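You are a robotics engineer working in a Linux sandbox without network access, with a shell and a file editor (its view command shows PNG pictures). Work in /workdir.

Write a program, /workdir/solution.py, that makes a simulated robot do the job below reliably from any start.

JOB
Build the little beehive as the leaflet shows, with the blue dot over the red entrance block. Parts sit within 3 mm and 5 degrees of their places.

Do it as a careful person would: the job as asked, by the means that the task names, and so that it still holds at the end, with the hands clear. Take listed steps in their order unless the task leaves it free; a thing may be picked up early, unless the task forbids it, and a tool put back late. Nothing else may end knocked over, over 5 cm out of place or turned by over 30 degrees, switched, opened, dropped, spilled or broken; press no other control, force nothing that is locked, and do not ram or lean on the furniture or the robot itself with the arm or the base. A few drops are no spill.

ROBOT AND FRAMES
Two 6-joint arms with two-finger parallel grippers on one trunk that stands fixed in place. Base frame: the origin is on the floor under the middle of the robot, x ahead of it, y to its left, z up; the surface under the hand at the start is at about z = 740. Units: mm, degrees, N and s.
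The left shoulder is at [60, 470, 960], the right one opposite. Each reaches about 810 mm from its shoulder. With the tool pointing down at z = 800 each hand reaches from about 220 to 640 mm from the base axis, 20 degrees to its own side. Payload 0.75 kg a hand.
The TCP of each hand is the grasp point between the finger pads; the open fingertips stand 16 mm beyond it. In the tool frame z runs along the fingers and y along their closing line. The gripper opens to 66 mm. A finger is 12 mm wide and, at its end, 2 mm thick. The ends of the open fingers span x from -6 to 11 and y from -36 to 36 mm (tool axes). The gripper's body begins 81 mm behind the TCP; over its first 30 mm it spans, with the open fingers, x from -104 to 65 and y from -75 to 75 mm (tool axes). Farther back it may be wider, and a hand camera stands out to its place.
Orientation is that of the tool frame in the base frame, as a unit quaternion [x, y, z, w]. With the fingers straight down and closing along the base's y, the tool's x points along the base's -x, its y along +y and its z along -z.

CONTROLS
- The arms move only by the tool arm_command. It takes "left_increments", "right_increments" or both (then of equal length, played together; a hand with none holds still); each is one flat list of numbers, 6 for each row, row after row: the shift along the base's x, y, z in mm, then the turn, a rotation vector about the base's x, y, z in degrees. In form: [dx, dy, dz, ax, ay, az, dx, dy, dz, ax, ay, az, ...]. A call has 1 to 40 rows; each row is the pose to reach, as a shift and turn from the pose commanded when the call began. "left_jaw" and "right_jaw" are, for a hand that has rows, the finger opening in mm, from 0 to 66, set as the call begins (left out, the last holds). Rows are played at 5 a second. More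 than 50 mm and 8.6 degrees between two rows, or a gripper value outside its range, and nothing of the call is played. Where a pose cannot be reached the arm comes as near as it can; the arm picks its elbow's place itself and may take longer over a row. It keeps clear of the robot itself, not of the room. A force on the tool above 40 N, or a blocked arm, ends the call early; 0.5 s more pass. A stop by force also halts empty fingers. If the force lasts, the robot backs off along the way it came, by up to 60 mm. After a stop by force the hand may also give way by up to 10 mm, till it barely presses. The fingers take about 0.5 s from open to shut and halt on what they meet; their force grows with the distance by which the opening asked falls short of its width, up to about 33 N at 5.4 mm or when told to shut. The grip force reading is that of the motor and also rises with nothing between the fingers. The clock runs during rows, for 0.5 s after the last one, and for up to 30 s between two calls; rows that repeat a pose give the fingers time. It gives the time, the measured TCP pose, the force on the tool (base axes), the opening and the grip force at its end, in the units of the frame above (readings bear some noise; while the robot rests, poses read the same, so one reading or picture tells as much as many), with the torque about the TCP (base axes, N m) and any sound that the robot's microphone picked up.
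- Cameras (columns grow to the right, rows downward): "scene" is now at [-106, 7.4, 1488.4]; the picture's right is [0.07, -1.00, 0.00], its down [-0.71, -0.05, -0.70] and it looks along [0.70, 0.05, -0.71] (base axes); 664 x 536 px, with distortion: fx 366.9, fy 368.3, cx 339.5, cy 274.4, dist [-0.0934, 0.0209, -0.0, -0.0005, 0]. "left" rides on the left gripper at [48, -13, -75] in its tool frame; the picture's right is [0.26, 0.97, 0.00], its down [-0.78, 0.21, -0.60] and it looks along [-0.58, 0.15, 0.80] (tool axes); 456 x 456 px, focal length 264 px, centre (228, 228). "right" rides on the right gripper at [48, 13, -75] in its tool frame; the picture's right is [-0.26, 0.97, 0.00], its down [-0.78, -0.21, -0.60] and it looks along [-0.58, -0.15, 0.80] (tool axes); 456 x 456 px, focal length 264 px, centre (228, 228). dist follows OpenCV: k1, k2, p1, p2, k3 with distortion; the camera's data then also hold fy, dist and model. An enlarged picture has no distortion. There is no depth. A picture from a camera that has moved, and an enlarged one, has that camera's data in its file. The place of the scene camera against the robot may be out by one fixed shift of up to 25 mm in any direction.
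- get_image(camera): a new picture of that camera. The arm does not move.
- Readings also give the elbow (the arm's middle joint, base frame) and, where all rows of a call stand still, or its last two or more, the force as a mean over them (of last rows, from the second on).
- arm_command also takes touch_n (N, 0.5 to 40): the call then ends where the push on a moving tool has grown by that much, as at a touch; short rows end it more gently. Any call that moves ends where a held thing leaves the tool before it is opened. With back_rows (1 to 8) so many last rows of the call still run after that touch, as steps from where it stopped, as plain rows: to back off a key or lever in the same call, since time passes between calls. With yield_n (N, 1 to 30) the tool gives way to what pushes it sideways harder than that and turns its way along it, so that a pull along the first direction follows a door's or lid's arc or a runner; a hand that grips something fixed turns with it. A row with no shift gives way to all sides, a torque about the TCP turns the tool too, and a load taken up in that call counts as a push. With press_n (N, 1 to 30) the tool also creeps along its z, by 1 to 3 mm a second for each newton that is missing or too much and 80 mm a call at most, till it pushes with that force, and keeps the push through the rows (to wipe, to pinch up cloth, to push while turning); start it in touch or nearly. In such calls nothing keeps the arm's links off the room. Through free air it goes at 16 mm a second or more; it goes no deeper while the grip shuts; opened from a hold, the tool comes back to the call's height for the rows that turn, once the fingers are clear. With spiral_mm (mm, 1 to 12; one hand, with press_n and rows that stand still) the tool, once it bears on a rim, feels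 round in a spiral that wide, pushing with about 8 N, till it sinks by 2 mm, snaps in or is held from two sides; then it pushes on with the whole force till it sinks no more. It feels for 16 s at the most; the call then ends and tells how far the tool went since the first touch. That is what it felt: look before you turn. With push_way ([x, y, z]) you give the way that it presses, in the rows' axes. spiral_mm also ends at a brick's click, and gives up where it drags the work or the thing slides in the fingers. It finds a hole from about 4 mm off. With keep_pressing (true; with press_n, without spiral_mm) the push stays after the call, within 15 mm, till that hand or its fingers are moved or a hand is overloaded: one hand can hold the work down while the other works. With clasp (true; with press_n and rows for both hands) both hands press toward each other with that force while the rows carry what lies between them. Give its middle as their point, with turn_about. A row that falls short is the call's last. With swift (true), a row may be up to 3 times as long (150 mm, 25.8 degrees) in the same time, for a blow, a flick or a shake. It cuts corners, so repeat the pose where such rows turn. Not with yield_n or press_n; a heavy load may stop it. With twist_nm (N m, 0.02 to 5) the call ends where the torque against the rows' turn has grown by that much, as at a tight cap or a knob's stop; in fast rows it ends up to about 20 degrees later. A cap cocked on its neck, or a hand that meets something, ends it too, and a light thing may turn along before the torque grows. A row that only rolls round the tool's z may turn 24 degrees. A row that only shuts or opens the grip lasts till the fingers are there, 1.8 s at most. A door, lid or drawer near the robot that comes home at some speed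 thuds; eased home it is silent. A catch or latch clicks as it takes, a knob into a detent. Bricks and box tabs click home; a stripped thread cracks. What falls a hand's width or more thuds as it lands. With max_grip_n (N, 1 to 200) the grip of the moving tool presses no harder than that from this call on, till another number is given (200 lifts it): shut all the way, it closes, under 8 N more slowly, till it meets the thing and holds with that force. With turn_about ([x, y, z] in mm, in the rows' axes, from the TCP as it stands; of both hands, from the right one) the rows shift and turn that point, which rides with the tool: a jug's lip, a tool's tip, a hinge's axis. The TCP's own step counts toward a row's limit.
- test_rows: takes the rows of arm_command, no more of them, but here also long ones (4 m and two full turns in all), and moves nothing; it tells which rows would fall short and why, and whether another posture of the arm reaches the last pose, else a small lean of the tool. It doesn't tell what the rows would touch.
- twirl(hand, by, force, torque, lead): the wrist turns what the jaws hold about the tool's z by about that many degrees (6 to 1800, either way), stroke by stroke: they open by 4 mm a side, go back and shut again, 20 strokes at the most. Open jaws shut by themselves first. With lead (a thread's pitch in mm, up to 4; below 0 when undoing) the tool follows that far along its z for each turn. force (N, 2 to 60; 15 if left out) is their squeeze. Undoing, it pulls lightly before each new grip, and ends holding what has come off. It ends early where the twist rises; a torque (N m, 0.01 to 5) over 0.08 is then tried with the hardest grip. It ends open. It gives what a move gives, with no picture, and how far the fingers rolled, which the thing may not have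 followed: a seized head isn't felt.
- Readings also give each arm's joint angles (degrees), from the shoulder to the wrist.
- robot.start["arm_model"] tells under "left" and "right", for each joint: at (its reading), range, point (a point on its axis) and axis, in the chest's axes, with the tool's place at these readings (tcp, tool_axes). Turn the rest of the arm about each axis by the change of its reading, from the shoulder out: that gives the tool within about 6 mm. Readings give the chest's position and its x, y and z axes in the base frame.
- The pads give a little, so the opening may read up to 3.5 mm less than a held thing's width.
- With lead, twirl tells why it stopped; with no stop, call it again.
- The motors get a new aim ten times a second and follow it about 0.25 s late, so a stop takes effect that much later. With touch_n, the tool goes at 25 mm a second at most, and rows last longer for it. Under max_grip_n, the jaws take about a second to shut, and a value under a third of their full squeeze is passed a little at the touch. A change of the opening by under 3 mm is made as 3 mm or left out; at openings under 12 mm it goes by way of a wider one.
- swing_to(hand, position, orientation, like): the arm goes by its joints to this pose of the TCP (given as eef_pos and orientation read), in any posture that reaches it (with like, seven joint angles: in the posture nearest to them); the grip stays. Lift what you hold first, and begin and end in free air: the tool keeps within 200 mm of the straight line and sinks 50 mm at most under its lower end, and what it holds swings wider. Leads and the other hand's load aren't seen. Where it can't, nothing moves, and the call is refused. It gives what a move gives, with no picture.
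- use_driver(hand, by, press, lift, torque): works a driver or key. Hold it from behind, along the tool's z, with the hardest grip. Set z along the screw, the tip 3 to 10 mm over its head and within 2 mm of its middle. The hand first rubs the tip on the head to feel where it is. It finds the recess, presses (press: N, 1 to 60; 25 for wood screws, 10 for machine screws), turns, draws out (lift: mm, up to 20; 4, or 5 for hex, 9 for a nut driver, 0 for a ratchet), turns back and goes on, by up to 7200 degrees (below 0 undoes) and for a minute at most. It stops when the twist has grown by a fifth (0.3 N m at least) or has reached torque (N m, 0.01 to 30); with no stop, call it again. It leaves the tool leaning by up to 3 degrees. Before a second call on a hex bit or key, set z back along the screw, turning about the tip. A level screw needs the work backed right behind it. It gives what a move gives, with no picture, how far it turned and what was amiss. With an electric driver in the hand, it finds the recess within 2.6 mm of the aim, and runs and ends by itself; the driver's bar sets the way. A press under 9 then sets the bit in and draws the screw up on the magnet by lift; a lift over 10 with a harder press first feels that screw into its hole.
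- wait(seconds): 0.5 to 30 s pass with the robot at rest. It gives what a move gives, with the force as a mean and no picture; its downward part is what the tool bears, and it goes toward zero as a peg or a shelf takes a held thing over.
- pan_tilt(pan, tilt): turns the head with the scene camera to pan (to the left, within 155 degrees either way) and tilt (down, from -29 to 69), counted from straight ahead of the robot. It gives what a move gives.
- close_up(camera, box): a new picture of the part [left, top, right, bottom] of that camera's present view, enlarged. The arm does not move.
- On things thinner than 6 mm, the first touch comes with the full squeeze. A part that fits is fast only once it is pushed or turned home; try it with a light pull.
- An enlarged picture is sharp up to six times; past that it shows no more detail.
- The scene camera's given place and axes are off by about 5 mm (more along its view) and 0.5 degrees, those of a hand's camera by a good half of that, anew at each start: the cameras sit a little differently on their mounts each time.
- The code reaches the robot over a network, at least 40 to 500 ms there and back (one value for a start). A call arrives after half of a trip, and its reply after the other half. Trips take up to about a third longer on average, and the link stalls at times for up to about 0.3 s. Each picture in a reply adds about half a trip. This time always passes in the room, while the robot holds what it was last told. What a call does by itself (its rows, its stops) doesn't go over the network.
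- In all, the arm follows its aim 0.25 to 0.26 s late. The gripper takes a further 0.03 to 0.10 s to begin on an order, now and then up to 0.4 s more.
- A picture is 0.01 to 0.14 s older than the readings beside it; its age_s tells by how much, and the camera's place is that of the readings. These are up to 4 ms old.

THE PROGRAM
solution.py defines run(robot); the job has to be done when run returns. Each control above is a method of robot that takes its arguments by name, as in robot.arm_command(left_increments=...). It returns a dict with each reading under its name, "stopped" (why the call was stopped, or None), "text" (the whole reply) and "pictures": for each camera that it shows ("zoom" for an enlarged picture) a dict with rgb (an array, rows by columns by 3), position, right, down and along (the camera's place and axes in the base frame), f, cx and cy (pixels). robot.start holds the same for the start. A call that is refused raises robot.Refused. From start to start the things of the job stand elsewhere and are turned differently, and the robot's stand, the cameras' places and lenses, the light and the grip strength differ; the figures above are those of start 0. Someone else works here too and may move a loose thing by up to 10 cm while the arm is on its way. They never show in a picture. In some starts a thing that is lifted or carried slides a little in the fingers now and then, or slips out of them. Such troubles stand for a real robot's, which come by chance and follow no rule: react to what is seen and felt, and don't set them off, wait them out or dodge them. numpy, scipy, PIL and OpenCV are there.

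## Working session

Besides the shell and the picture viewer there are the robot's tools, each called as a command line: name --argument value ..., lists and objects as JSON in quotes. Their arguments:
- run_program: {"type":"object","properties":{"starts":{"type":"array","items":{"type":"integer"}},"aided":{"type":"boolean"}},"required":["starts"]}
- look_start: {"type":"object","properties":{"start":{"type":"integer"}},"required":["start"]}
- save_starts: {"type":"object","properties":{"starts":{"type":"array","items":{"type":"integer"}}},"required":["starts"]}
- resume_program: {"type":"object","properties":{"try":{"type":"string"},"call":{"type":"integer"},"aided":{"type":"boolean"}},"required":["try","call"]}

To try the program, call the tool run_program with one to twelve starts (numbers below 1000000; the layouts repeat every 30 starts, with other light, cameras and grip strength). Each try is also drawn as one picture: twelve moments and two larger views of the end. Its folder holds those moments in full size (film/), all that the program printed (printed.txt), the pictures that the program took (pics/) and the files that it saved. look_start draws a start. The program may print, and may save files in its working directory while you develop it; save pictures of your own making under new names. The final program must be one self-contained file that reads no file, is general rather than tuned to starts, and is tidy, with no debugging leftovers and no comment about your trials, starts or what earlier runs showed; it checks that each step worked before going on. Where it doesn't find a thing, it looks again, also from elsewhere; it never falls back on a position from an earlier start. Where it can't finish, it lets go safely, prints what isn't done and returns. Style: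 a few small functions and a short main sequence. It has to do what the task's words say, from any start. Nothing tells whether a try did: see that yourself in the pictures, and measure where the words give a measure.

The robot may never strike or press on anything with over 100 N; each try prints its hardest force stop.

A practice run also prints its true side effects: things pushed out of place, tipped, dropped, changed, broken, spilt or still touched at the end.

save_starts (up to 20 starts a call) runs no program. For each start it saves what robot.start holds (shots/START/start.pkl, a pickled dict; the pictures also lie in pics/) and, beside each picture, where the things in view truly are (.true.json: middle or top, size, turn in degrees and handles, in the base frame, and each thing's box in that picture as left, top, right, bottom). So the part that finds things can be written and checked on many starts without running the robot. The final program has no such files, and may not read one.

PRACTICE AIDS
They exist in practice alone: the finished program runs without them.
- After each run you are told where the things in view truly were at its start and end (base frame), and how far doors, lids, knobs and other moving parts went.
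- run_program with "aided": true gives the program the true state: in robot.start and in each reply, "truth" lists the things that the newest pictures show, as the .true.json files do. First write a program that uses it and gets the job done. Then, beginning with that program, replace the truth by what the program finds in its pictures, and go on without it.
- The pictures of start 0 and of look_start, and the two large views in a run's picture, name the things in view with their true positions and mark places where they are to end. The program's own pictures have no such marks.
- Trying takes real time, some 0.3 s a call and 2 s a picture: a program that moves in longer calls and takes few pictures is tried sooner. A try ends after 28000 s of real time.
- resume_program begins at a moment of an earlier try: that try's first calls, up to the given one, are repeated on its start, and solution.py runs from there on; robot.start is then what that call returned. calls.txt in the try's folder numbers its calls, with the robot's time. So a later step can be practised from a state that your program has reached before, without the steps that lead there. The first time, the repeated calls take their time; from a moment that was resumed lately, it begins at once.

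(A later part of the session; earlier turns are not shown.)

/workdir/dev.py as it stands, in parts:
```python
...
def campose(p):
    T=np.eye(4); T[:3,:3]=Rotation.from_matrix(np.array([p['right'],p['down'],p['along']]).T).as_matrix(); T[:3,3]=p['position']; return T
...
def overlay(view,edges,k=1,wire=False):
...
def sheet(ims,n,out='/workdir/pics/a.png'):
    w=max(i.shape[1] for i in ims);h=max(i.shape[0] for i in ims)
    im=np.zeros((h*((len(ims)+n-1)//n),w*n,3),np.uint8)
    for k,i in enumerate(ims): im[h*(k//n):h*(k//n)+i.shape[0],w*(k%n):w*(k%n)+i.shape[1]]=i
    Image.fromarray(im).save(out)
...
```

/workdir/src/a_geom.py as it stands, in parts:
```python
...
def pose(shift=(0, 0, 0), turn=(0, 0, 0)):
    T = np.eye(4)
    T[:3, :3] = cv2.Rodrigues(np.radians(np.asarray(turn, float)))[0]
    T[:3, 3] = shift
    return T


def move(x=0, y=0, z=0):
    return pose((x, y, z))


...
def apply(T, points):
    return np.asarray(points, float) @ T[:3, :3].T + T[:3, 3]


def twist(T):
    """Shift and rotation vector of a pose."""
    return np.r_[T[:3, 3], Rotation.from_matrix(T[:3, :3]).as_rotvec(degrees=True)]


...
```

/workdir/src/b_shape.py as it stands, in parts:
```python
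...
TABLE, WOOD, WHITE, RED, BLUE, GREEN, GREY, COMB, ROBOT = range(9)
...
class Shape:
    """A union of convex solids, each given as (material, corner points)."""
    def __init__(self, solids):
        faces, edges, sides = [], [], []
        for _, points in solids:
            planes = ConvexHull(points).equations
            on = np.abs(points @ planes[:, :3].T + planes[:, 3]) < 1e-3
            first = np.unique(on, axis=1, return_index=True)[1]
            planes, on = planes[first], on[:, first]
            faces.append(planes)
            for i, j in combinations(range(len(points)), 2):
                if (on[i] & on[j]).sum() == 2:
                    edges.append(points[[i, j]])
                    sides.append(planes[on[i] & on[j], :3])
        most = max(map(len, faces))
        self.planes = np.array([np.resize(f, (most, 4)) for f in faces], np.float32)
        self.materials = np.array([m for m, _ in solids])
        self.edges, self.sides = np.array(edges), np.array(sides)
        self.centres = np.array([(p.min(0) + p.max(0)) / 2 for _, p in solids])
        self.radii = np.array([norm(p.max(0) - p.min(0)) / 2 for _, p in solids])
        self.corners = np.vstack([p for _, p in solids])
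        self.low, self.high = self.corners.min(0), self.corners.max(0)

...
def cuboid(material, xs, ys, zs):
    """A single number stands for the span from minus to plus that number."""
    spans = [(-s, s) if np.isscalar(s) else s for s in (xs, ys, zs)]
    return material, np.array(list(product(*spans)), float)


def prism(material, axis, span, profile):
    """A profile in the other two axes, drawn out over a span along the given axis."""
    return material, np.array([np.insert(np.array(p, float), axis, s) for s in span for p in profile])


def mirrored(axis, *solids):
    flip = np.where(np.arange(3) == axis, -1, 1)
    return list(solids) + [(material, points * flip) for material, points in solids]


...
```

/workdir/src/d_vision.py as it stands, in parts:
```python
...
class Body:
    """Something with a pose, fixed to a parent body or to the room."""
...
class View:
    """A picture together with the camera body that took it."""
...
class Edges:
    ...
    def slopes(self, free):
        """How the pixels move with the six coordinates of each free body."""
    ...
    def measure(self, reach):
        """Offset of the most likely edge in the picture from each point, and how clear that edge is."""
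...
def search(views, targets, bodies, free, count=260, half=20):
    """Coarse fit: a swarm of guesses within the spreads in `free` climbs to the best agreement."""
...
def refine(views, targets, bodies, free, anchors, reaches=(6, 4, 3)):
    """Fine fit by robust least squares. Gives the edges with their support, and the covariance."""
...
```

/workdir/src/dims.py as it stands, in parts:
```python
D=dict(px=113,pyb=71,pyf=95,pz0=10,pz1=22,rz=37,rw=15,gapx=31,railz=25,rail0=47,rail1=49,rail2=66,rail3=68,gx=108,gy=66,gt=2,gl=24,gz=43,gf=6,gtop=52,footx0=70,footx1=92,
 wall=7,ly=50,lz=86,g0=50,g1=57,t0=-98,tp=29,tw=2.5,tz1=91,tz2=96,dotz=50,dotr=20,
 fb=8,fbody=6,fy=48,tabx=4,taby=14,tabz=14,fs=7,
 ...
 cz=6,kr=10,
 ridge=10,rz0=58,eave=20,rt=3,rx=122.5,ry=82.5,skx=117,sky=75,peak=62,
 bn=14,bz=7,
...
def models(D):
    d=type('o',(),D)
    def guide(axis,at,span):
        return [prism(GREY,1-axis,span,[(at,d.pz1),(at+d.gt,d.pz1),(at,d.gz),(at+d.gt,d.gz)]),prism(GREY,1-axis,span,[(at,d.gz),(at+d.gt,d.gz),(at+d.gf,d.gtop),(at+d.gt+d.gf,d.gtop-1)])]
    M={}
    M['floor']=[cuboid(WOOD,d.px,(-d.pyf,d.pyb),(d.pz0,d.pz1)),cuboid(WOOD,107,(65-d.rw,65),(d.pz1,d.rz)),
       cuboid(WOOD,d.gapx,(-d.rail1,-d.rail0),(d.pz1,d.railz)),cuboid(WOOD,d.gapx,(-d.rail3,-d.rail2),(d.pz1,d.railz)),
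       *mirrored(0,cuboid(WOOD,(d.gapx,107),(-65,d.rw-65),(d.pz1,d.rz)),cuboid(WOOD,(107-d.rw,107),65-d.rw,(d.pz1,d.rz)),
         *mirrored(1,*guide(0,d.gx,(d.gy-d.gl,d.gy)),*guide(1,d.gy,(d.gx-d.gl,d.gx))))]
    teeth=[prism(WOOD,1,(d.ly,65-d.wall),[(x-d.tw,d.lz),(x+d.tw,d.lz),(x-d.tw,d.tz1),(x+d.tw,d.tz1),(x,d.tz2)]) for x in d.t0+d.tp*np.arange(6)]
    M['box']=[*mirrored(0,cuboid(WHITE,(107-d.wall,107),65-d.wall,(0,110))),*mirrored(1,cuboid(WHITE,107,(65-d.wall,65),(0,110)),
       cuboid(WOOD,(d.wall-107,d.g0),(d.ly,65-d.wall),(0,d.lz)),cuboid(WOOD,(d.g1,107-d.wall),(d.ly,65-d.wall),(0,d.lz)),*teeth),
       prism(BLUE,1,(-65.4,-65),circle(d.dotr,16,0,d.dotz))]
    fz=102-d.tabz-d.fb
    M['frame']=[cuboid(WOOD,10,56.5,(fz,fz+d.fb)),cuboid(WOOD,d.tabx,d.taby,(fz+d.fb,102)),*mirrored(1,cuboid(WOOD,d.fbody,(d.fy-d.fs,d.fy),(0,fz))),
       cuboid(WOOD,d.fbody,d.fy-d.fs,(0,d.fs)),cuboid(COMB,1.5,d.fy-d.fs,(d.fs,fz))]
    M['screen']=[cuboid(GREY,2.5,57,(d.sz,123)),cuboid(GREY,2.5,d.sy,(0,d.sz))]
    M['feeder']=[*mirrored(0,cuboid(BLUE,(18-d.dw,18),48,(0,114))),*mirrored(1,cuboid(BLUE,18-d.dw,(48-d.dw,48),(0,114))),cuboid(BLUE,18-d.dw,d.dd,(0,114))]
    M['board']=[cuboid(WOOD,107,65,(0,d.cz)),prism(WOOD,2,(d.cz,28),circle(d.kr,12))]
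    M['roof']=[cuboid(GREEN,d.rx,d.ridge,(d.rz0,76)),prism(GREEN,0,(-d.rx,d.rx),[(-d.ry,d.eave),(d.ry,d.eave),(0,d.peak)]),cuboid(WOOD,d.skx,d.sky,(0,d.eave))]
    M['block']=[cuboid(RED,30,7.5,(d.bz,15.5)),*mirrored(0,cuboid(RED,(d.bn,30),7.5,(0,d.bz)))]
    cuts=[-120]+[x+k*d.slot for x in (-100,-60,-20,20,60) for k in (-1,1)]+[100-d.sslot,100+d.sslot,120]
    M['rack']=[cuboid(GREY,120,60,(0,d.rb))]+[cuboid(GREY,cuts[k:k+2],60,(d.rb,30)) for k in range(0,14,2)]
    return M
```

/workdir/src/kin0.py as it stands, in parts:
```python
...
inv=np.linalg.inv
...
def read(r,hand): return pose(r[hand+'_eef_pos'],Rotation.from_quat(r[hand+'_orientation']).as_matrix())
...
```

run_program --starts '[2,7,12]' --aided true

```text
start 2: the program ran to its end; ended at 190 s after 80 calls; force stops 0; side effects: none; picture: runs/007_start2/film.png
truly, at the start (base frame, mm): hive floor middle [473.0, 167.0, 766.0], turned -6.0 degrees; entrance block middle [327.0, 277.0, 748.0], turned -84.0 degrees; hive box middle [594.0, 389.0, 795.0], turned -93.0 degrees; queen screen middle [531.0, -176.0, 813.0], turned -98.0 degrees; bee feeder middle [486.0, -375.0, 797.0], turned -113.0 degrees; comb frame middle [558.0, 26.0, 803.0], turned -98.0 degrees; comb frame middle [553.0, -14.0, 803.0], turned -98.0 degrees; comb frame middle [547.0, -53.0, 803.0], turned -98.0 degrees; comb frame middle [542.0, -93.0, 803.0], turned -98.0 degrees; comb frame middle [537.0, -133.0, 803.0], turned -98.0 degrees; cover board middle [356.0, -70.0, 754.0], turned -95.0 degrees; hive roof middle [407.0, 462.0, 778.0], turned -89.0 degrees; comb rack middle [545.0, -73.0, 755.0], turned -98.0 degrees; beehive leaflet middle [739.0, 26.0, 873.0], turned -97.0 degrees
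truly, at the end (base frame, mm): hive floor middle [473.0, 167.0, 766.0], turned -6.0 degrees; entrance block middle [327.0, 277.0, 748.0], turned -84.0 degrees; hive box middle [594.0, 389.0, 795.0], turned -93.0 degrees; queen screen middle [531.0, -176.0, 813.0], turned -98.0 degrees; bee feeder middle [486.0, -375.0, 797.0], turned -113.0 degrees; comb frame middle [558.0, 26.0, 803.0], turned -98.0 degrees; comb frame middle [553.0, -14.0, 803.0], turned -98.0 degrees; comb frame middle [547.0, -53.0, 803.0], turned -98.0 degrees; comb frame middle [542.0, -93.0, 803.0], turned -98.0 degrees; comb frame middle [537.0, -133.0, 803.0], turned -98.0 degrees; cover board middle [356.0, -70.0, 754.0], turned -95.0 degrees; hive roof middle [407.0, 462.0, 778.0], turned -89.0 degrees; comb rack middle [545.0, -73.0, 755.0], turned -98.0 degrees; beehive leaflet middle [739.0, 26.0, 873.0], turned -97.0 degrees
skip [ 300. -120. 1020.]

start 7: the program ran to its end; ended at 154 s after 78 calls; force stops 0; side effects: none; picture: runs/007_start7/film.png
truly, at the start (base frame, mm): hive floor middle [440.0, 42.0, 766.0], turned -99.0 degrees; entrance block middle [277.0, 102.0, 748.0], turned -24.0 degrees; hive box middle [570.0, 286.0, 795.0], turned -96.0 degrees; queen screen middle [465.0, -326.0, 813.0], turned -97.0 degrees; bee feeder middle [322.0, -422.0, 797.0], turned 95.0 degrees; comb frame middle [490.0, -124.0, 803.0], turned -97.0 degrees; comb frame middle [485.0, -164.0, 803.0], turned -97.0 degrees; comb frame middle [480.0, -204.0, 803.0], turned -97.0 degrees; comb frame middle [475.0, -243.0, 803.0], turned -97.0 degrees; comb frame middle [470.0, -283.0, 803.0], turned -97.0 degrees; cover board middle [320.0, -195.0,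 754.0], turned -90.0 degrees; hive roof middle [376.0, 366.0, 778.0], turned 76.0 degrees; comb rack middle [478.0, -223.0, 755.0], turned -97.0 degrees; beehive leaflet middle [737.0, -35.0, 873.0], turned -98.0 degrees
truly, at the end (base frame, mm): hive floor middle [440.0, 42.0, 766.0], turned -99.0 degrees; entrance block middle [277.0, 102.0, 748.0], turned -24.0 degrees; hive box middle [570.0, 286.0, 795.0], turned -96.0 degrees; queen screen middle [465.0, -326.0, 813.0], turned -97.0 degrees; bee feeder middle [322.0, -422.0, 797.0], turned 95.0 degrees; comb frame middle [490.0, -124.0, 803.0], turned -97.0 degrees; comb frame middle [485.0, -164.0, 803.0], turned -97.0 degrees; comb frame middle [480.0, -204.0, 803.0], turned -97.0 degrees; comb frame middle [475.0, -243.0, 803.0], turned -97.0 degrees; comb frame middle [470.0, -283.0, 803.0], turned -97.0 degrees; cover board middle [320.0, -195.0, 754.0], turned -90.0 degrees; hive roof middle [376.0, 366.0, 778.0], turned 76.0 degrees; comb rack middle [478.0, -223.0, 755.0], turned -97.0 degrees
skip [ 300. -120. 1020.]

start 12: the program ran to its end; ended at 147 s after 78 calls; force stops 0; side effects: none; picture: runs/007_start12/film.png
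truly, at the start (base frame, mm): hive floor middle [386.0, 86.0, 766.0], turned -85.0 degrees; entrance block middle [564.0, 147.0, 748.0], turned -72.0 degrees; hive box middle [493.0, 389.0, 795.0], turned -80.0 degrees; queen screen middle [479.0, -269.0, 813.0], turned -87.0 degrees; bee feeder middle [436.0, -429.0, 797.0], turned 103.0 degrees; comb frame middle [467.0, -65.0, 803.0], turned -87.0 degrees; comb frame middle [469.0, -105.0, 803.0], turned -87.0 degrees; comb frame middle [472.0, -145.0, 803.0], turned -87.0 degrees; comb frame middle [474.0, -185.0, 803.0], turned -87.0 degrees; comb frame middle [477.0, -225.0, 803.0], turned -87.0 degrees; cover board middle [312.0, -172.0, 754.0], turned -90.0 degrees; hive roof middle [298.0, 385.0, 778.0], turned -94.0 degrees; comb rack middle [473.0, -165.0, 755.0], turned -87.0 degrees; beehive leaflet middle [741.0, 45.0, 873.0], turned -87.0 degrees
truly, at the end (base frame, mm): hive floor middle [386.0, 86.0, 766.0], turned -85.0 degrees; entrance block middle [564.0, 147.0, 748.0], turned -72.0 degrees; hive box middle [493.0, 389.0, 795.0], turned -80.0 degrees; queen screen middle [479.0, -269.0, 813.0], turned -87.0 degrees; bee feeder middle [436.0, -429.0, 797.0], turned 103.0 degrees; comb frame middle [467.0, -65.0, 803.0], turned -87.0 degrees; comb frame middle [469.0, -105.0, 803.0], turned -87.0 degrees; comb frame middle [472.0, -145.0, 803.0], turned -87.0 degrees; comb frame middle [474.0, -185.0, 803.0], turned -87.0 degrees; comb frame middle [477.0, -225.0, 803.0], turned -87.0 degrees; cover board middle [312.0, -172.0, 754.0], turned -90.0 degrees; hive roof middle [298.0, 385.0, 778.0], turned -94.0 degrees; comb rack middle [473.0, -165.0, 755.0], turned -87.0 degrees; beehive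 leaflet middle [741.0, 45.0, 873.0], turned -87.0 degrees
skip [ 300. -120. 1020.]
```

```bash
cd /workdir; python3 - <<'E'
exec(open('dev.py').read())
L=pickle.load(open('runs/007_start2/log.pkl','rb'))
P=[(n,c,p) for n,name,kw,r,cmd in L for c,p in r['pictures'].items()]
print([(n,c,p['rgb'].shape[1]) for n,c,p in P])
sel=[p['rgb'] for n,c,p in P if n>10 and p['rgb'].shape[1]==664]
sheet(sel,3)
E
```

```text
[(0, 'scene', 664), (0, 'right', 456), (0, 'left', 456), (4, 'scene', 664), (5, 'zoom', 664), (6, 'zoom', 664), (7, 'zoom', 664), (8, 'zoom', 664), (10, 'right', 456), (11, 'zoom', 456), (14, 'right', 456), (15, 'zoom', 456), (17, 'right', 456), (18, 'zoom', 456), (21, 'right', 456), (22, 'zoom', 456), (24, 'right', 456), (25, 'zoom', 456), (27, 'right', 456), (28, 'zoom', 456), (31, 'right', 456), (32, 'zoom', 456), (34, 'right', 456), (35, 'zoom', 456), (38, 'right', 456), (39, 'zoom', 456), (43, 'right', 456), (46, 'right', 456), (49, 'right', 456), (52, 'right', 456), (54, 'zoom', 664), (55, 'right', 456), (57, 'zoom', 664), (58, 'right', 456), (61, 'zoom', 664), (62, 'right', 456), (65, 'zoom', 664), (66, 'right', 456), (71, 'left', 456), (74, 'left', 456), (77, 'left', 456), (80, 'left', 456)]
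```

View /workdir/pics/a.png

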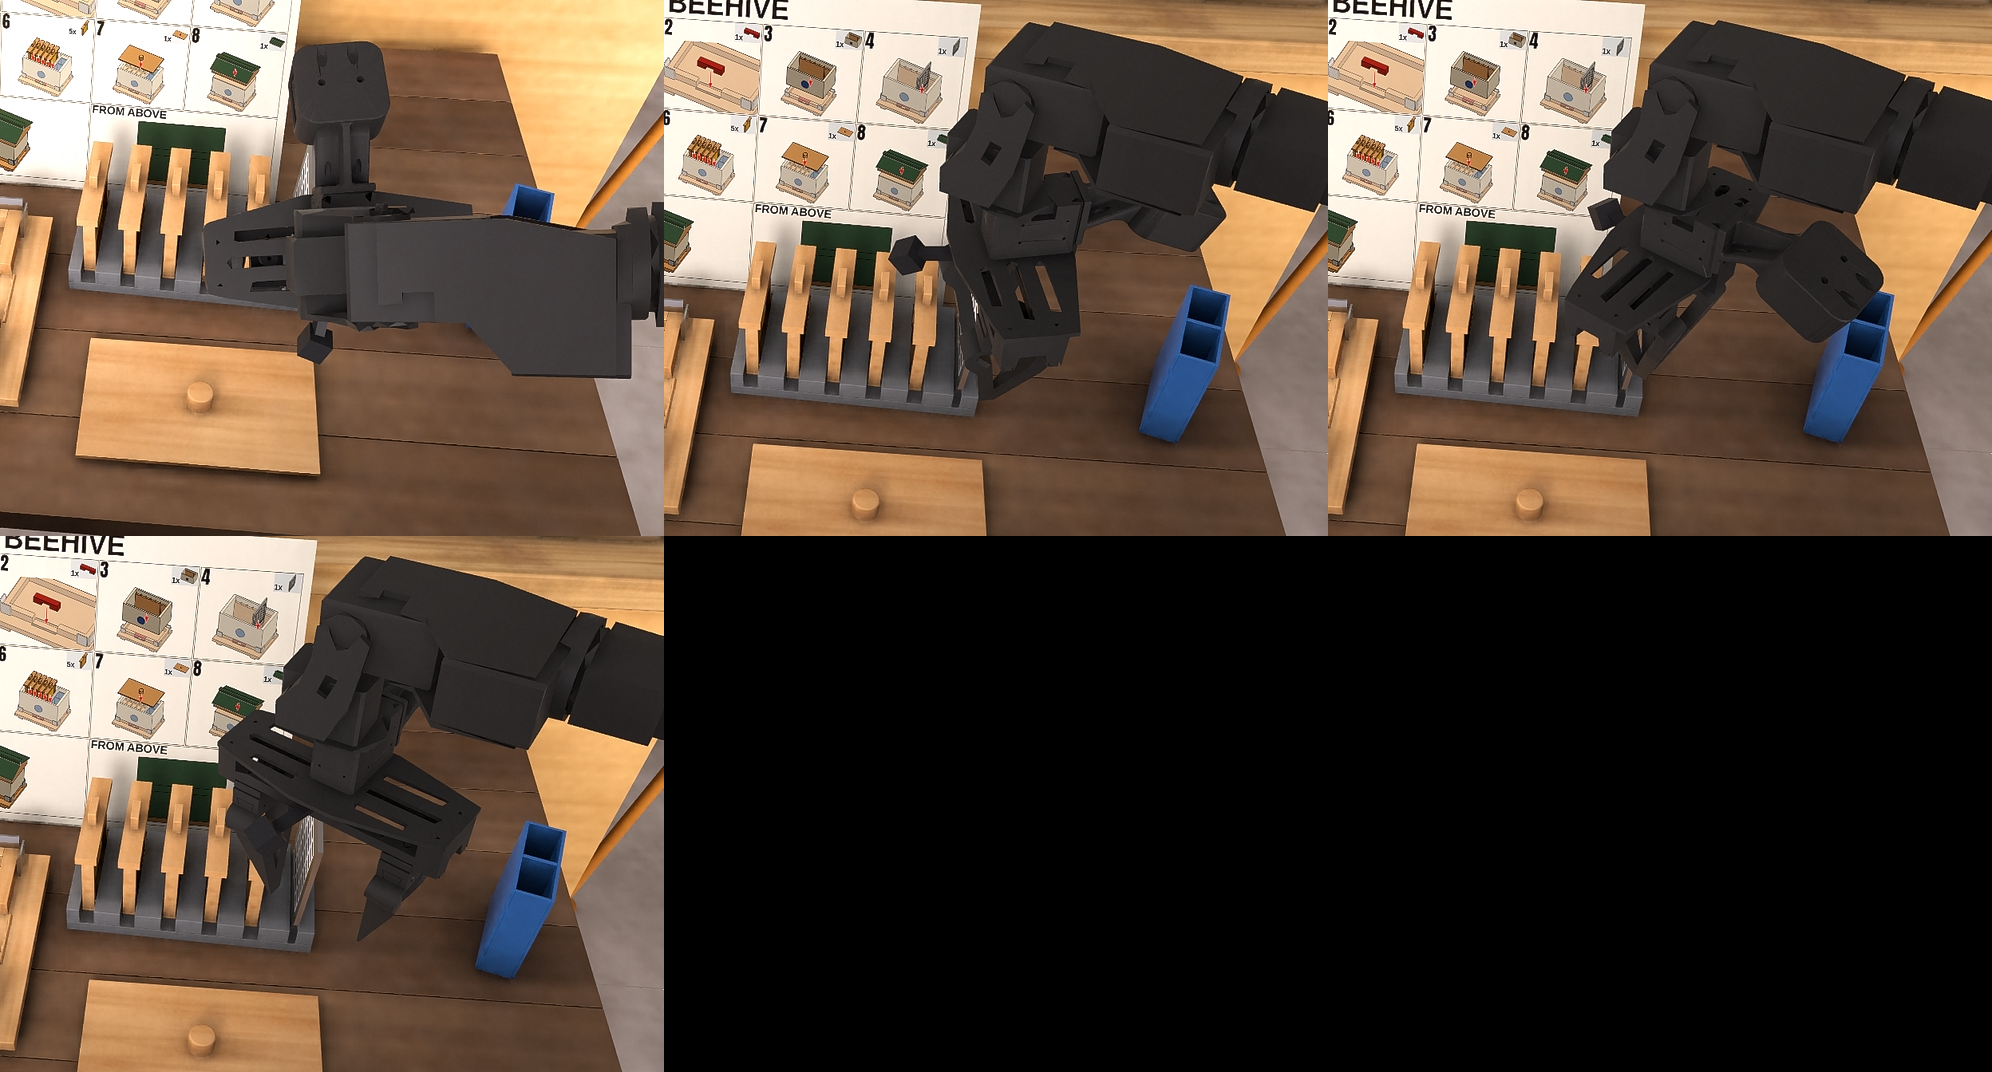

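```bash
cd /workdir
ls src; python3 - <<'E'
exec(open('dev.py').read())
L=pickle.load(open('runs/007_start12/log.pkl','rb'))
P=[(n,c,p,r) for n,name,kw,r,cmd in L for c,p in r['pictures'].items()]
print([(n,c) for n,c,p,r in P][-14:])
print([(n,r['left_opening'],r['right_opening'],r['left_finger_force']) for n,name,kw,r,cmd in L if name=='wait'])
sel=[cv2.resize(np.clip((p['rgb']/255.)**.6*255,0,255).astype(np.uint8),None,fx=2,fy=2) for n,c,p,r in P if n>10 and c=='left']
sheet(sel,2)
E
```

```text
a_geom.py
b_shape.py
d_vision.py
dims.py
e1.py
e2.py
e3.py
exp0.py
kin0.py
[(47, 'right'), (50, 'right'), (52, 'zoom'), (53, 'right'), (55, 'zoom'), (56, 'right'), (59, 'zoom'), (60, 'right'), (63, 'zoom'), (64, 'right'), (69, 'left'), (72, 'left'), (75, 'left'), (78, 'left')]
[(40, 66.0, 66.0, 0.1), (43, 66.0, 45.0, 0.0), (46, 66.0, 25.0, 0.0), (49, 66.0, 0.0, 0.2), (68, 66.0, 66.0, 0.1), (71, 45.0, 66.0, 0.0), (74, 25.0, 66.0, 0.1), (77, 0.0, 66.0, 26.1)]
```

View /workdir/pics/a.png

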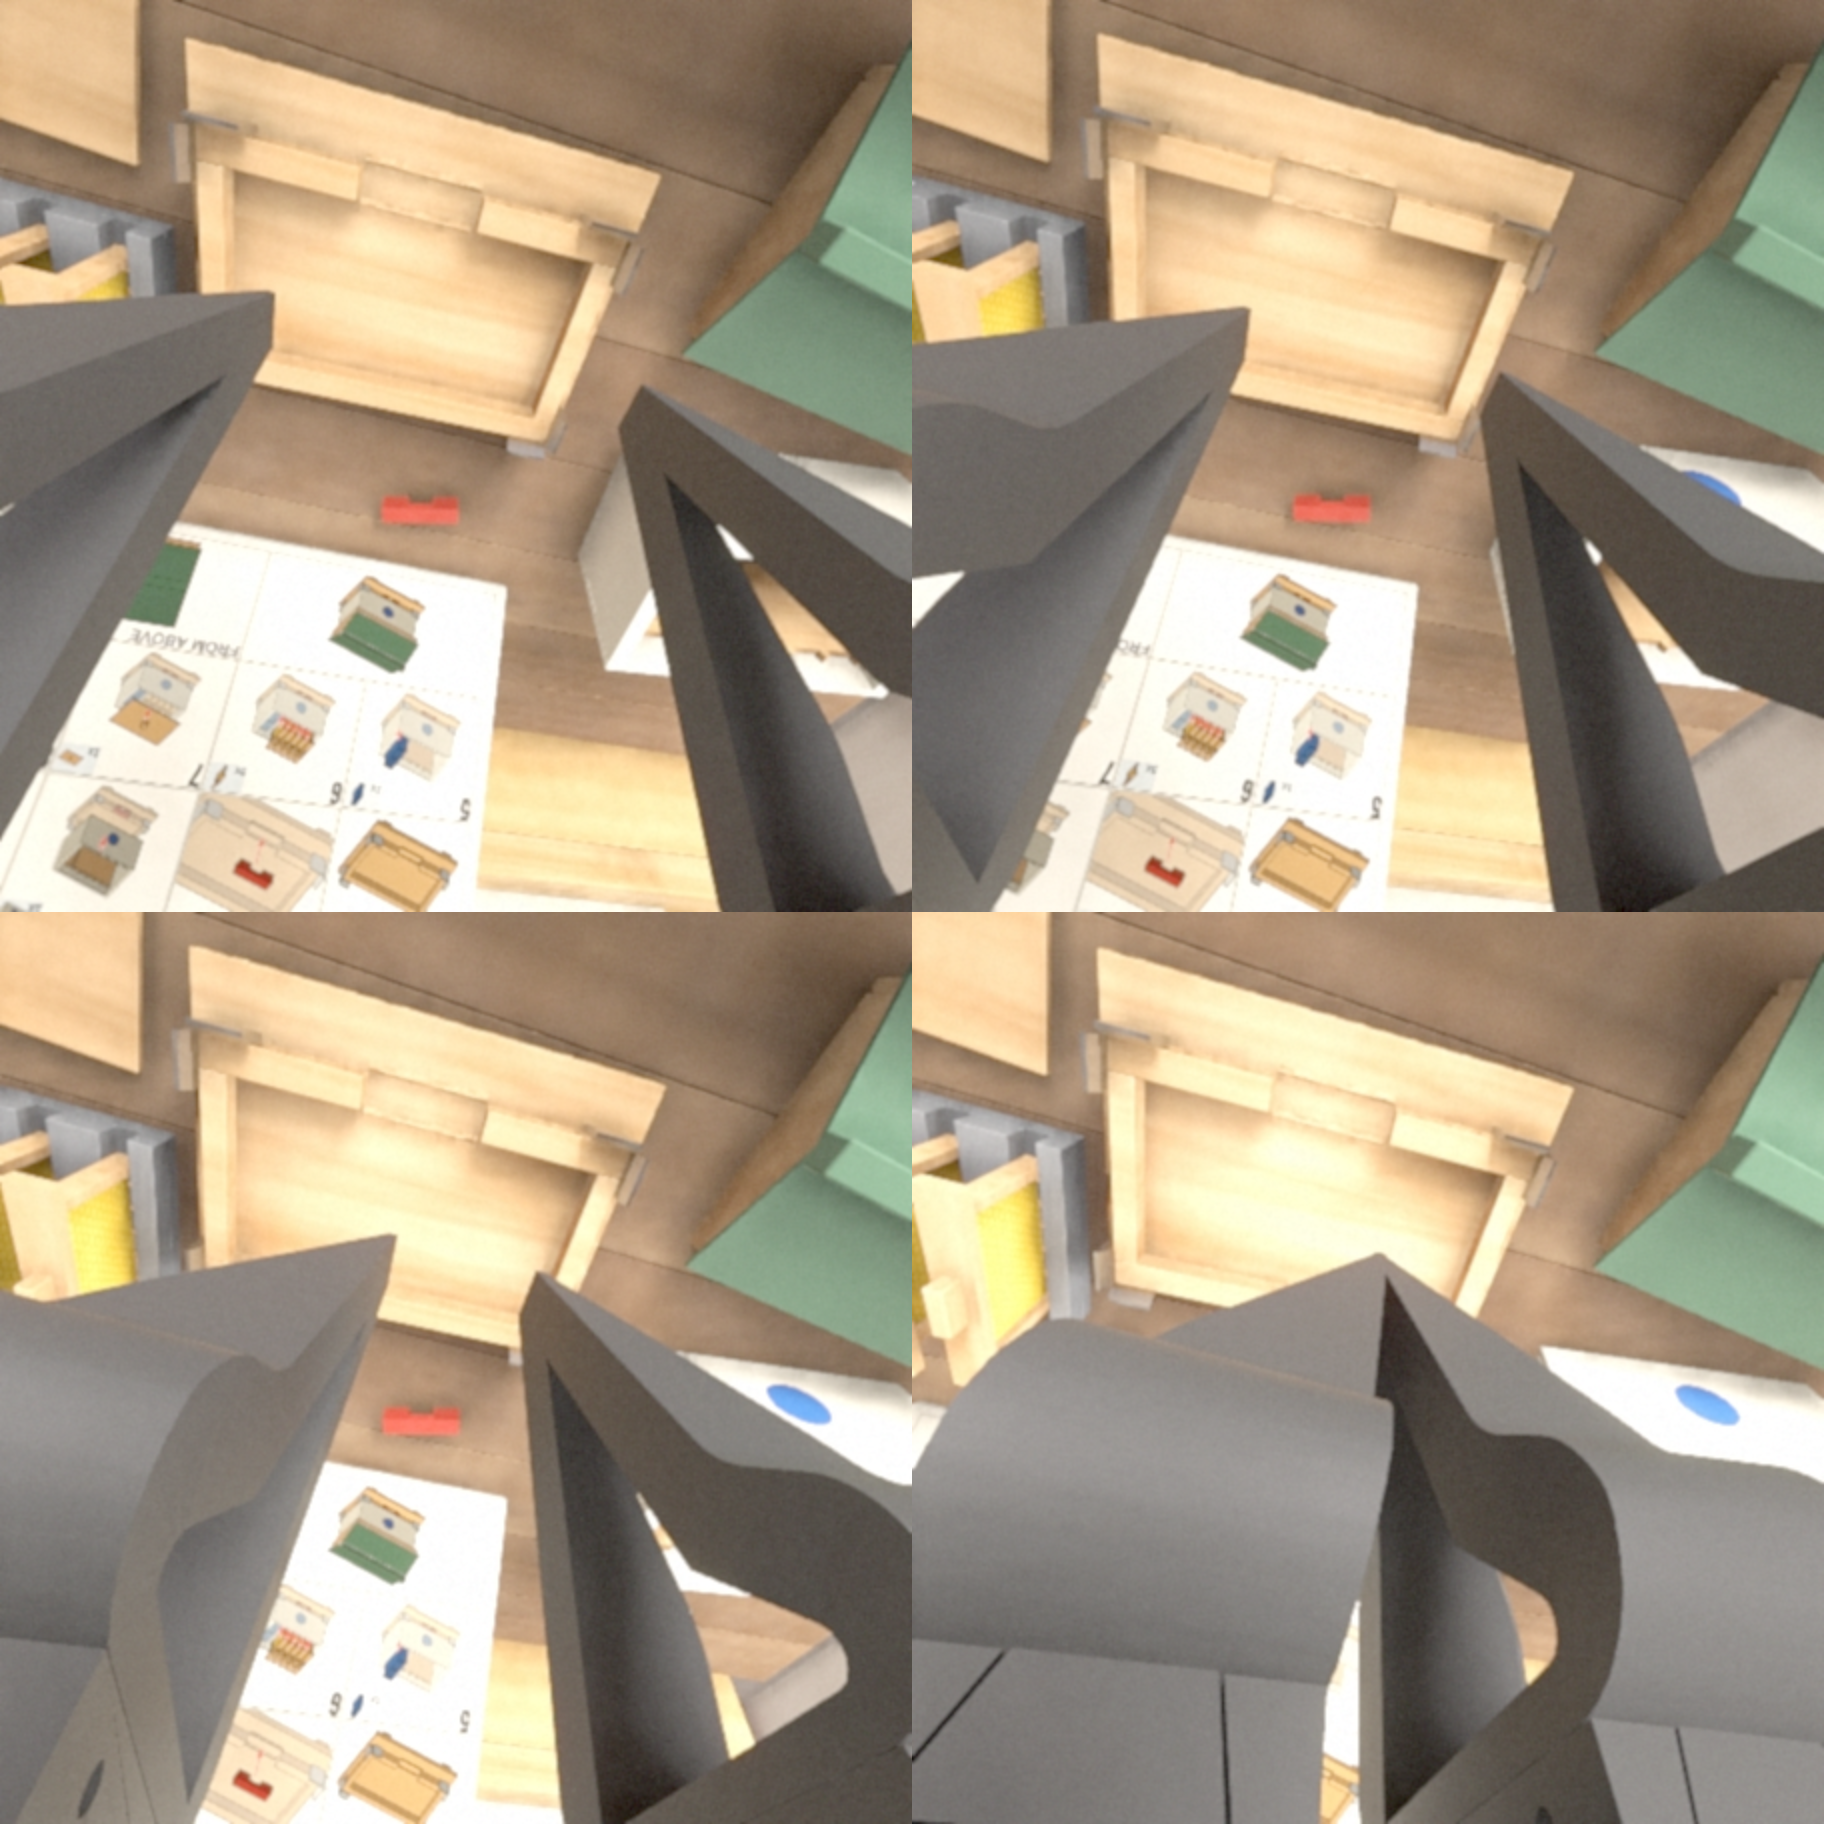

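```bash
cd /workdir; cat > tri.py <<'E'
exec(open('dev.py').read())
from scipy.optimize import least_squares
# nominal mount from the start data
Ms={}
for h in('left','right'):
    A=[]
    for s in range(30):
        r=pickle.load(open(f'shots/{s}/start.pkl','rb'))
        T=np.eye(4);T[:3,:3]=Rotation.from_quat(r[h+'_orientation']).as_matrix();T[:3,3]=r[h+'_eef_pos']
        A.append(np.r_[twist(inv(T)@campose(r['pictures'][h])),r['pictures'][h]['f']])
    A=np.array(A); print(h,A.mean(0).round(3).tolist(),A.std(0)); Ms[h]=pose(A.mean(0)[:3],A.mean(0)[3:6])
L=pickle.load(open('runs/007_start12/log.pkl','rb'))
r=L[68][3];T=np.eye(4);T[:3,:3]=Rotation.from_quat(r['left_orientation']).as_matrix();T[:3,3]=r['left_eef_pos']
p=L[69][3]['pictures']['left']; M=inv(T)@campose(p); print(twist(M),p['f'],p['cx'])
obs={'A':[(66,-1,273,293),(66,1,643,386),(45,-1,338,309),(45,1,588,373),(25,-1,396,324),(25,1,538,361),(0,1,472,344)],
'B':[(66,-1,272,347),(66,1,620,429),(45,-1,333,358),(45,1,570,417),(25,-1,388,370),(25,1,521,403)],
'C':[(25,-1,278,458),(25,1,720,552),(0,1,575,522),(45,-1,140,428),(45,1,830,570)],
'E':[(0,1,760,542),(0,-1,250,424),(25,1,905,573),(25,-1,75,390)],
'hump':[(0,-1,478,492),(25,-1,245,445),(0,1,640,530),(45,-1,60,404)],
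'humpbase':[(0,-1,415,770),(25,-1,108,736),(0,1,680,806)],
'hole':[(66,-1,228,374),(66,1,667,474),(45,-1,300,390),(45,1,607,462),(25,1,549,447)],
'holeend':[(45,-1,66,878),(25,-1,192,890),(0,1,476,908)]}
for k,o in obs.items():
    o=np.array(o,float)
    def f(x):
        P=apply(inv(M),np.c_[np.full(len(o),x[0]),o[:,1]*(o[:,0]/2+x[1]),np.full(len(o),x[2])])
        return (p['f']*P[:,:2]/P[:,2:]+228-o[:,2:]/2).ravel()
    s=least_squares(f,[10,1,0]); print(k,s.x,np.abs(s.fun).max().round(1))
E
python3 tri.py
```

```text
left [48.578, -12.224, -74.888, -31.136, -23.987, 72.418, 264.3] [0.19 0.17 0.18 0.07 0.08 0.06 0.  ]
right [47.954, 13.596, -74.317, -25.702, -33.395, 100.821, 264.3] [0.18 0.15 0.21 0.07 0.08 0.07 0.  ]
[ 48.53 -12.19 -74.99 -31.17 -24.05  72.44] 264.3 228.0
A [10.77  0.59 11.71] 1.0
B [ 1.76  0.21 10.81] 1.3
C [ 21.92   6.16 -43.26] 7.0
E [ 24.93  20.34 -44.34] 5.2
hump [ 28.86   6.09 -50.87] 8.0
humpbase [ 21.7    7.65 -63.78] 8.9
hole [ 5.24  1.88 -7.23] 1.1
holeend [-16.     7.62 -59.92] 3.5
```

```bash
cd /workdir
python3 - <<'E'
s=open('/workdir/src/b_shape.py').read()
s=s.replace('''        faces, edges, sides = [], [], []
        for _, points in solids:
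''','''        faces, ends, sides, count = [], [], [], 0
        for _, points in solids:
''').replace('''                    edges.append(points[[i, j]])
                    sides.append(planes[on[i] & on[j], :3])
''','''                    ends.append((count + i, count + j))
                    sides.append(planes[on[i] & on[j], :3])
            count += len(points)
''').replace('''        self.edges, self.sides = np.array(edges), np.array(sides)
''','').replace('''        self.corners = np.vstack([p for _, p in solids])
''','''        self.corners, self.ends = np.vstack([p for _, p in solids]), np.array(ends)
        self.edges, self.sides = self.corners[self.ends], np.array(sides)
''')
open('/workdir/src/b_shape.py','w').write(s)
s=open('/workdir/src/dims.py').read()
s=s.replace(" slot=7,"," fx0=1.8,fx1=10.8,ftz=15,ft=1.5,fy0=0.3,fcx=22,fcy=6,fex=25,fey=21,fhx=-17,fhy=7,humpx=30,\n slot=7,")
s=s.replace("px=113,pyb=71","px=116,pyb=74").replace("wall=7,ly=50,lz=86,g0=50,g1=57,t0=-98,tp=29,tw=2.5,tz1=91,tz2=96,dotz=50","wall=8,ew=10,ly=50,lz=85,g0=50,g1=57,t0=-95,tp=28.5,tw=2.5,tz1=89,tz2=92,dotz=45")
s=s.replace("cuboid(WHITE,(107-d.wall,107)","cuboid(WHITE,(107-d.ew,107)").replace("(d.wall-107,d.g0)","(d.ew-107,d.g0)").replace("(d.g1,107-d.wall)","(d.g1,107-d.ew)")
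s=s.replace("cuboid(WOOD,(107-d.rw,107),65-d.rw","cuboid(WOOD,(107-d.rwx,107),65-d.rw").replace("rw=15,","rw=15,rwx=11,")
s=s.replace("prism(GREEN,0,(-d.rx,d.rx),[(-d.ry,d.eave),(d.ry,d.eave),(0,d.peak)]),cuboid(WOOD,d.skx,d.sky,(0,d.eave))]",
 "*mirrored(1,prism(GREEN,0,(-d.rx,d.rx),[(0,d.peak),(d.ry,d.eave),(d.ry-1.2,d.eave-d.rt),(0,d.peak-d.rt)])),cuboid(WOOD,d.skx,d.sky,(0,d.skz)),prism(WOOD,0,(-d.gab,d.gab),[(-d.sky,d.skz),(d.sky,d.skz),(0,d.peak-d.rt-1)])]").replace("eave=20,","eave=22,skz=19,gab=116,")
s=s.replace("    return M","""    tip=[(x,y,d.ftz) for x in (d.fx0,d.fx1) for y in (d.fy0,d.fy0+d.ft)]
    M['finger+']=[(ROBOT,np.array(tip+[(d.fcx,d.fcy,-43),(d.fex,d.fey,-44),(d.fhx,d.fhy,-60),(-16,24,-60)],float)),cuboid(ROBOT,(-16,d.humpx),(6,27),(-62,-48)),cuboid(ROBOT,(-20,23),(7,32),(-81,-62))]
    M['finger-']=[(m,p*[1,-1,1]) for m,p in M['finger+']]
    M['hand']=[cuboid(ROBOT,(-24,26),75,(-108,-81)),cuboid(ROBOT,(30,65),24,(-100,-68)),cuboid(ROBOT,(-112,-60),25,(-150,-85)),cuboid(ROBOT,(-60,28),32,(-140,-100)),cuboid(ROBOT,36,36,(-225,-140))]
    return M""")
open('/workdir/src/dims.py','w').write(s)
E
cat >> dev.py <<'E'
MOUNT={'left':pose((48.578,-12.224,-74.888),(-31.136,-23.987,72.418)),'right':pose((47.954,13.596,-74.317),(-25.702,-33.395,100.821))}
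def make_hand(SH,hand,T,opening):
    h=Body('hand',SH['hand'],T); cam=Body('cam',None,MOUNT[hand],h)
    return h,cam,[Body('finger+',SH['finger+'],move(y=opening/2),h),Body('finger-',SH['finger-'],move(y=-opening/2),h)]
def logviews(path):
    "yield (n, camera name, picture, last readings)"
    last=None
    for n,name,kw,r,cmd in pickle.load(open(path,'rb')):
        if 'left_eef_pos' in r: last=r
        for c,p in r['pictures'].items(): yield n,(kw['camera'] if c=='zoom' else c),p,last,c=='zoom'
def adjust(D,keys,groups,rounds=4,reach=(6,5,4,3),sd=3):
    """groups: list of (views, targets, bodies, free, anchors); Schur-eliminates the poses."""
    D0=dict(D)
    for it in range(rounds):
        M=models(D); names={b.name for g in groups for b in g[2]+g[1]}
        SH={k:Shape(M[k]) for k in names}
        dC={n:np.stack([(np.vstack([p for _,p in models({**D,k:D[k]+.01})[n]])-SH[n].corners)/.01 for k in keys],-1) for n in {b.name for g in groups for b in g[1]}}
        H=np.eye(len(keys))/sd**2; g=np.array([D0[k]-D[k] for k in keys])/sd**2; sup=[]
        for views,targets,bodies,free,anch in groups:
            for b in bodies+targets: b.shape=SH[b.name]
            E,_=refine(views,targets,bodies,free,anch,(reach[min(it,len(reach)-1)],3))
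            if not E: continue
            sup.append(np.hstack([e.support for e in E]).mean())
            spread=np.concatenate(list(free.values())).astype(float); A=[];Bm=[];W=[];R=[]
            for e in E:
                rr=reach[min(it,len(reach)-1)]
                off,clear=e.measure(rr); sh=e.body.shape; ends=sh.ends[e.edge]
                t=norm(e.local-sh.corners[ends[:,0]],axis=1)/norm(sh.corners[ends[:,1]]-sh.corners[ends[:,0]],axis=1)
                dl=dC[e.body.name][ends[:,0]]*(1-t)[:,None,None]+dC[e.body.name][ends[:,1]]*t[:,None,None]
                Jb=np.einsum('np,npk->nk',e.across,e.slopes({e.body:0}))[:,:3]
                Bm.append(np.einsum('nk,nkj->nj',Jb,dl)); A.append(np.einsum('np,npk->nk',e.across,e.slopes(free))*spread)
                noise=np.hypot(.35,.2*e.scale); W.append(clear/(1+(off/np.maximum(rr/2,1.5*noise))**2)**2/noise**2/(1+np.bincount(e.edge)[e.edge]/4)); R.append(off)
            A,Bm,W,R=np.vstack(A),np.vstack(Bm),np.hstack(W),np.hstack(R)
            away=np.hstack([twist(inv(anch[b])@b.local) for b in free])/np.maximum(spread,1e-9)*(spread>0)
            Haa=inv(A.T@(A*W[:,None])+np.eye(len(spread))); Hab=A.T@(Bm*W[:,None])
            H+=Bm.T@(Bm*W[:,None])-Hab.T@Haa@Hab; g+=Bm.T@(W*R)-Hab.T@Haa@(A.T@(W*R)-away)
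        st=np.linalg.solve(H,g)
        for k,x in zip(keys,st): D[k]+=x
    print('support',np.round(sup,2))
    print(' '.join(f'{k}={D[k]:.2f}({e:.2f})' for k,e in zip(keys,np.sqrt(np.diag(inv(H))))))
    return D
E
cat > ba_f.py <<'E'
exec(open('dev.py').read())
SH={k:Shape(v) for k,v in models(D).items()}
groups=[];show=[]
def group(hand,items):
    # one camera, finger bodies per picture; pictures are fitted one by one
    for p,o in items:
        h,cam,F=make_hand(SH,hand,campose(p)@inv(MOUNT[hand]),o); v=View(p,cam); free={cam:(2.5,2.5,3.5,.3,.3,.3)}; an={cam:cam.local}
        search([v],F,F,free); groups.append(([v],F,F,free,an))
for s in range(0,30):
    r=pickle.load(open(f'shots/{s}/start.pkl','rb'))
    for h in MOUNT: group(h,[(r['pictures'][h],66)])
for s in (2,7,12):
    for n,c,p,r,z in logviews(f'runs/007_start{s}/log.pkl'):
        if c!='scene' and not z and r[c+'_opening']<60: group(c,[(p,r[c+'_opening'])])
D=adjust(D,'fx0 fx1 ftz ft fy0 fcx fcy fex fey fhx fhy humpx'.split(),groups,5)
A=np.array([twist(inv(an[list(an)[0]])@list(an)[0].local) for *_,an in groups]); print(A[:60].mean(0),A[:60].std(0)); print(A[60:78])
ims=[]
for k in (0,1,60,61,62,66,67,68):
    v,F,_,free,an=groups[k]; E,_=refine(v,F,F,free,an); ims.append(overlay(v[0],E))
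sheet(ims,4)
E
time python3 ba_f.py
```

```text
support [0.51 0.49 0.5  0.45 0.47 0.42 0.57 0.47 0.45 0.49 0.5  0.5  0.44 0.53 0.48 0.44 0.48 0.53 0.54 0.47 0.44 0.37 0.42 0.5  0.54 0.52 0.56 0.52 0.56 0.48 0.41 0.49 0.45
 0.5  0.51 0.52 0.53 0.43 0.51 0.45 0.5  0.5  0.49 0.43 0.46 0.45 0.46 0.45 0.42 0.51 0.55 0.48 0.48 0.49 0.5  0.53 0.53 0.49 0.51 0.47 0.48 0.53 0.51 0.55 0.43 0.47
 0.51 0.45 0.59 0.37 0.4  0.42 0.49 0.48 0.31 0.55 0.58 0.58 0.61 0.55 0.64 0.56 0.52 0.59 0.61 0.48 0.48]
fx0=1.79(0.18) fx1=11.23(0.13) ftz=13.74(0.23) ft=0.99(0.14) fy0=-0.14(0.09) fcx=22.29(0.06) fcy=5.83(0.04) fex=23.55(0.15) fey=24.81(0.36) fhx=-19.37(0.42) fhy=7.72(0.18) humpx=29.94(0.06)
[ 0.06 -0.36 -3.47 -0.05  0.   -0.01] [1.89 1.64 2.55 0.1  0.08 0.13]
[[ 1.04  0.2  -5.98 -0.12 -0.01  0.21]
 [ 0.16  0.55 -5.53 -0.03 -0.01  0.11]
 [ 0.37  0.56 -6.71 -0.03 -0.12  0.07]
 [ 0.24  1.15 -8.18  0.06  0.26  0.14]
 [ 3.36 -2.64 -5.    0.13  0.11  0.19]
 [-0.36  0.95 -6.66 -0.04  0.32  0.14]
 [-0.37 -3.16 -6.6  -0.11 -0.02 -0.08]
 [ 0.74 -2.43 -5.86 -0.15  0.07 -0.12]
 [-0.44 -3.85 -4.49  0.06  0.06 -0.05]
 [-0.68  0.13 -1.14 -0.02 -0.    0.03]
 [-1.64 -0.07  0.26 -0.04 -0.02 -0.04]
 [-3.03  0.92 -7.16  0.15 -0.09  0.  ]
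 [-3.54  0.97 -7.5  -0.09  0.08 -0.28]
 [-3.44  1.18 -7.32  0.12  0.06 -0.04]
 [-2.26  0.12 -6.07 -0.01  0.13 -0.08]
 [ 3.44  0.75 -2.92 -0.07 -0.05 -0.16]
 [ 0.27 -2.85 -3.67  0.01 -0.1  -0.15]
 [ 3.49 -0.58 -0.16 -0.16  0.13 -0.07]]
real	0m9.105s
user	0m12.846s
sys	0m1.101s
```

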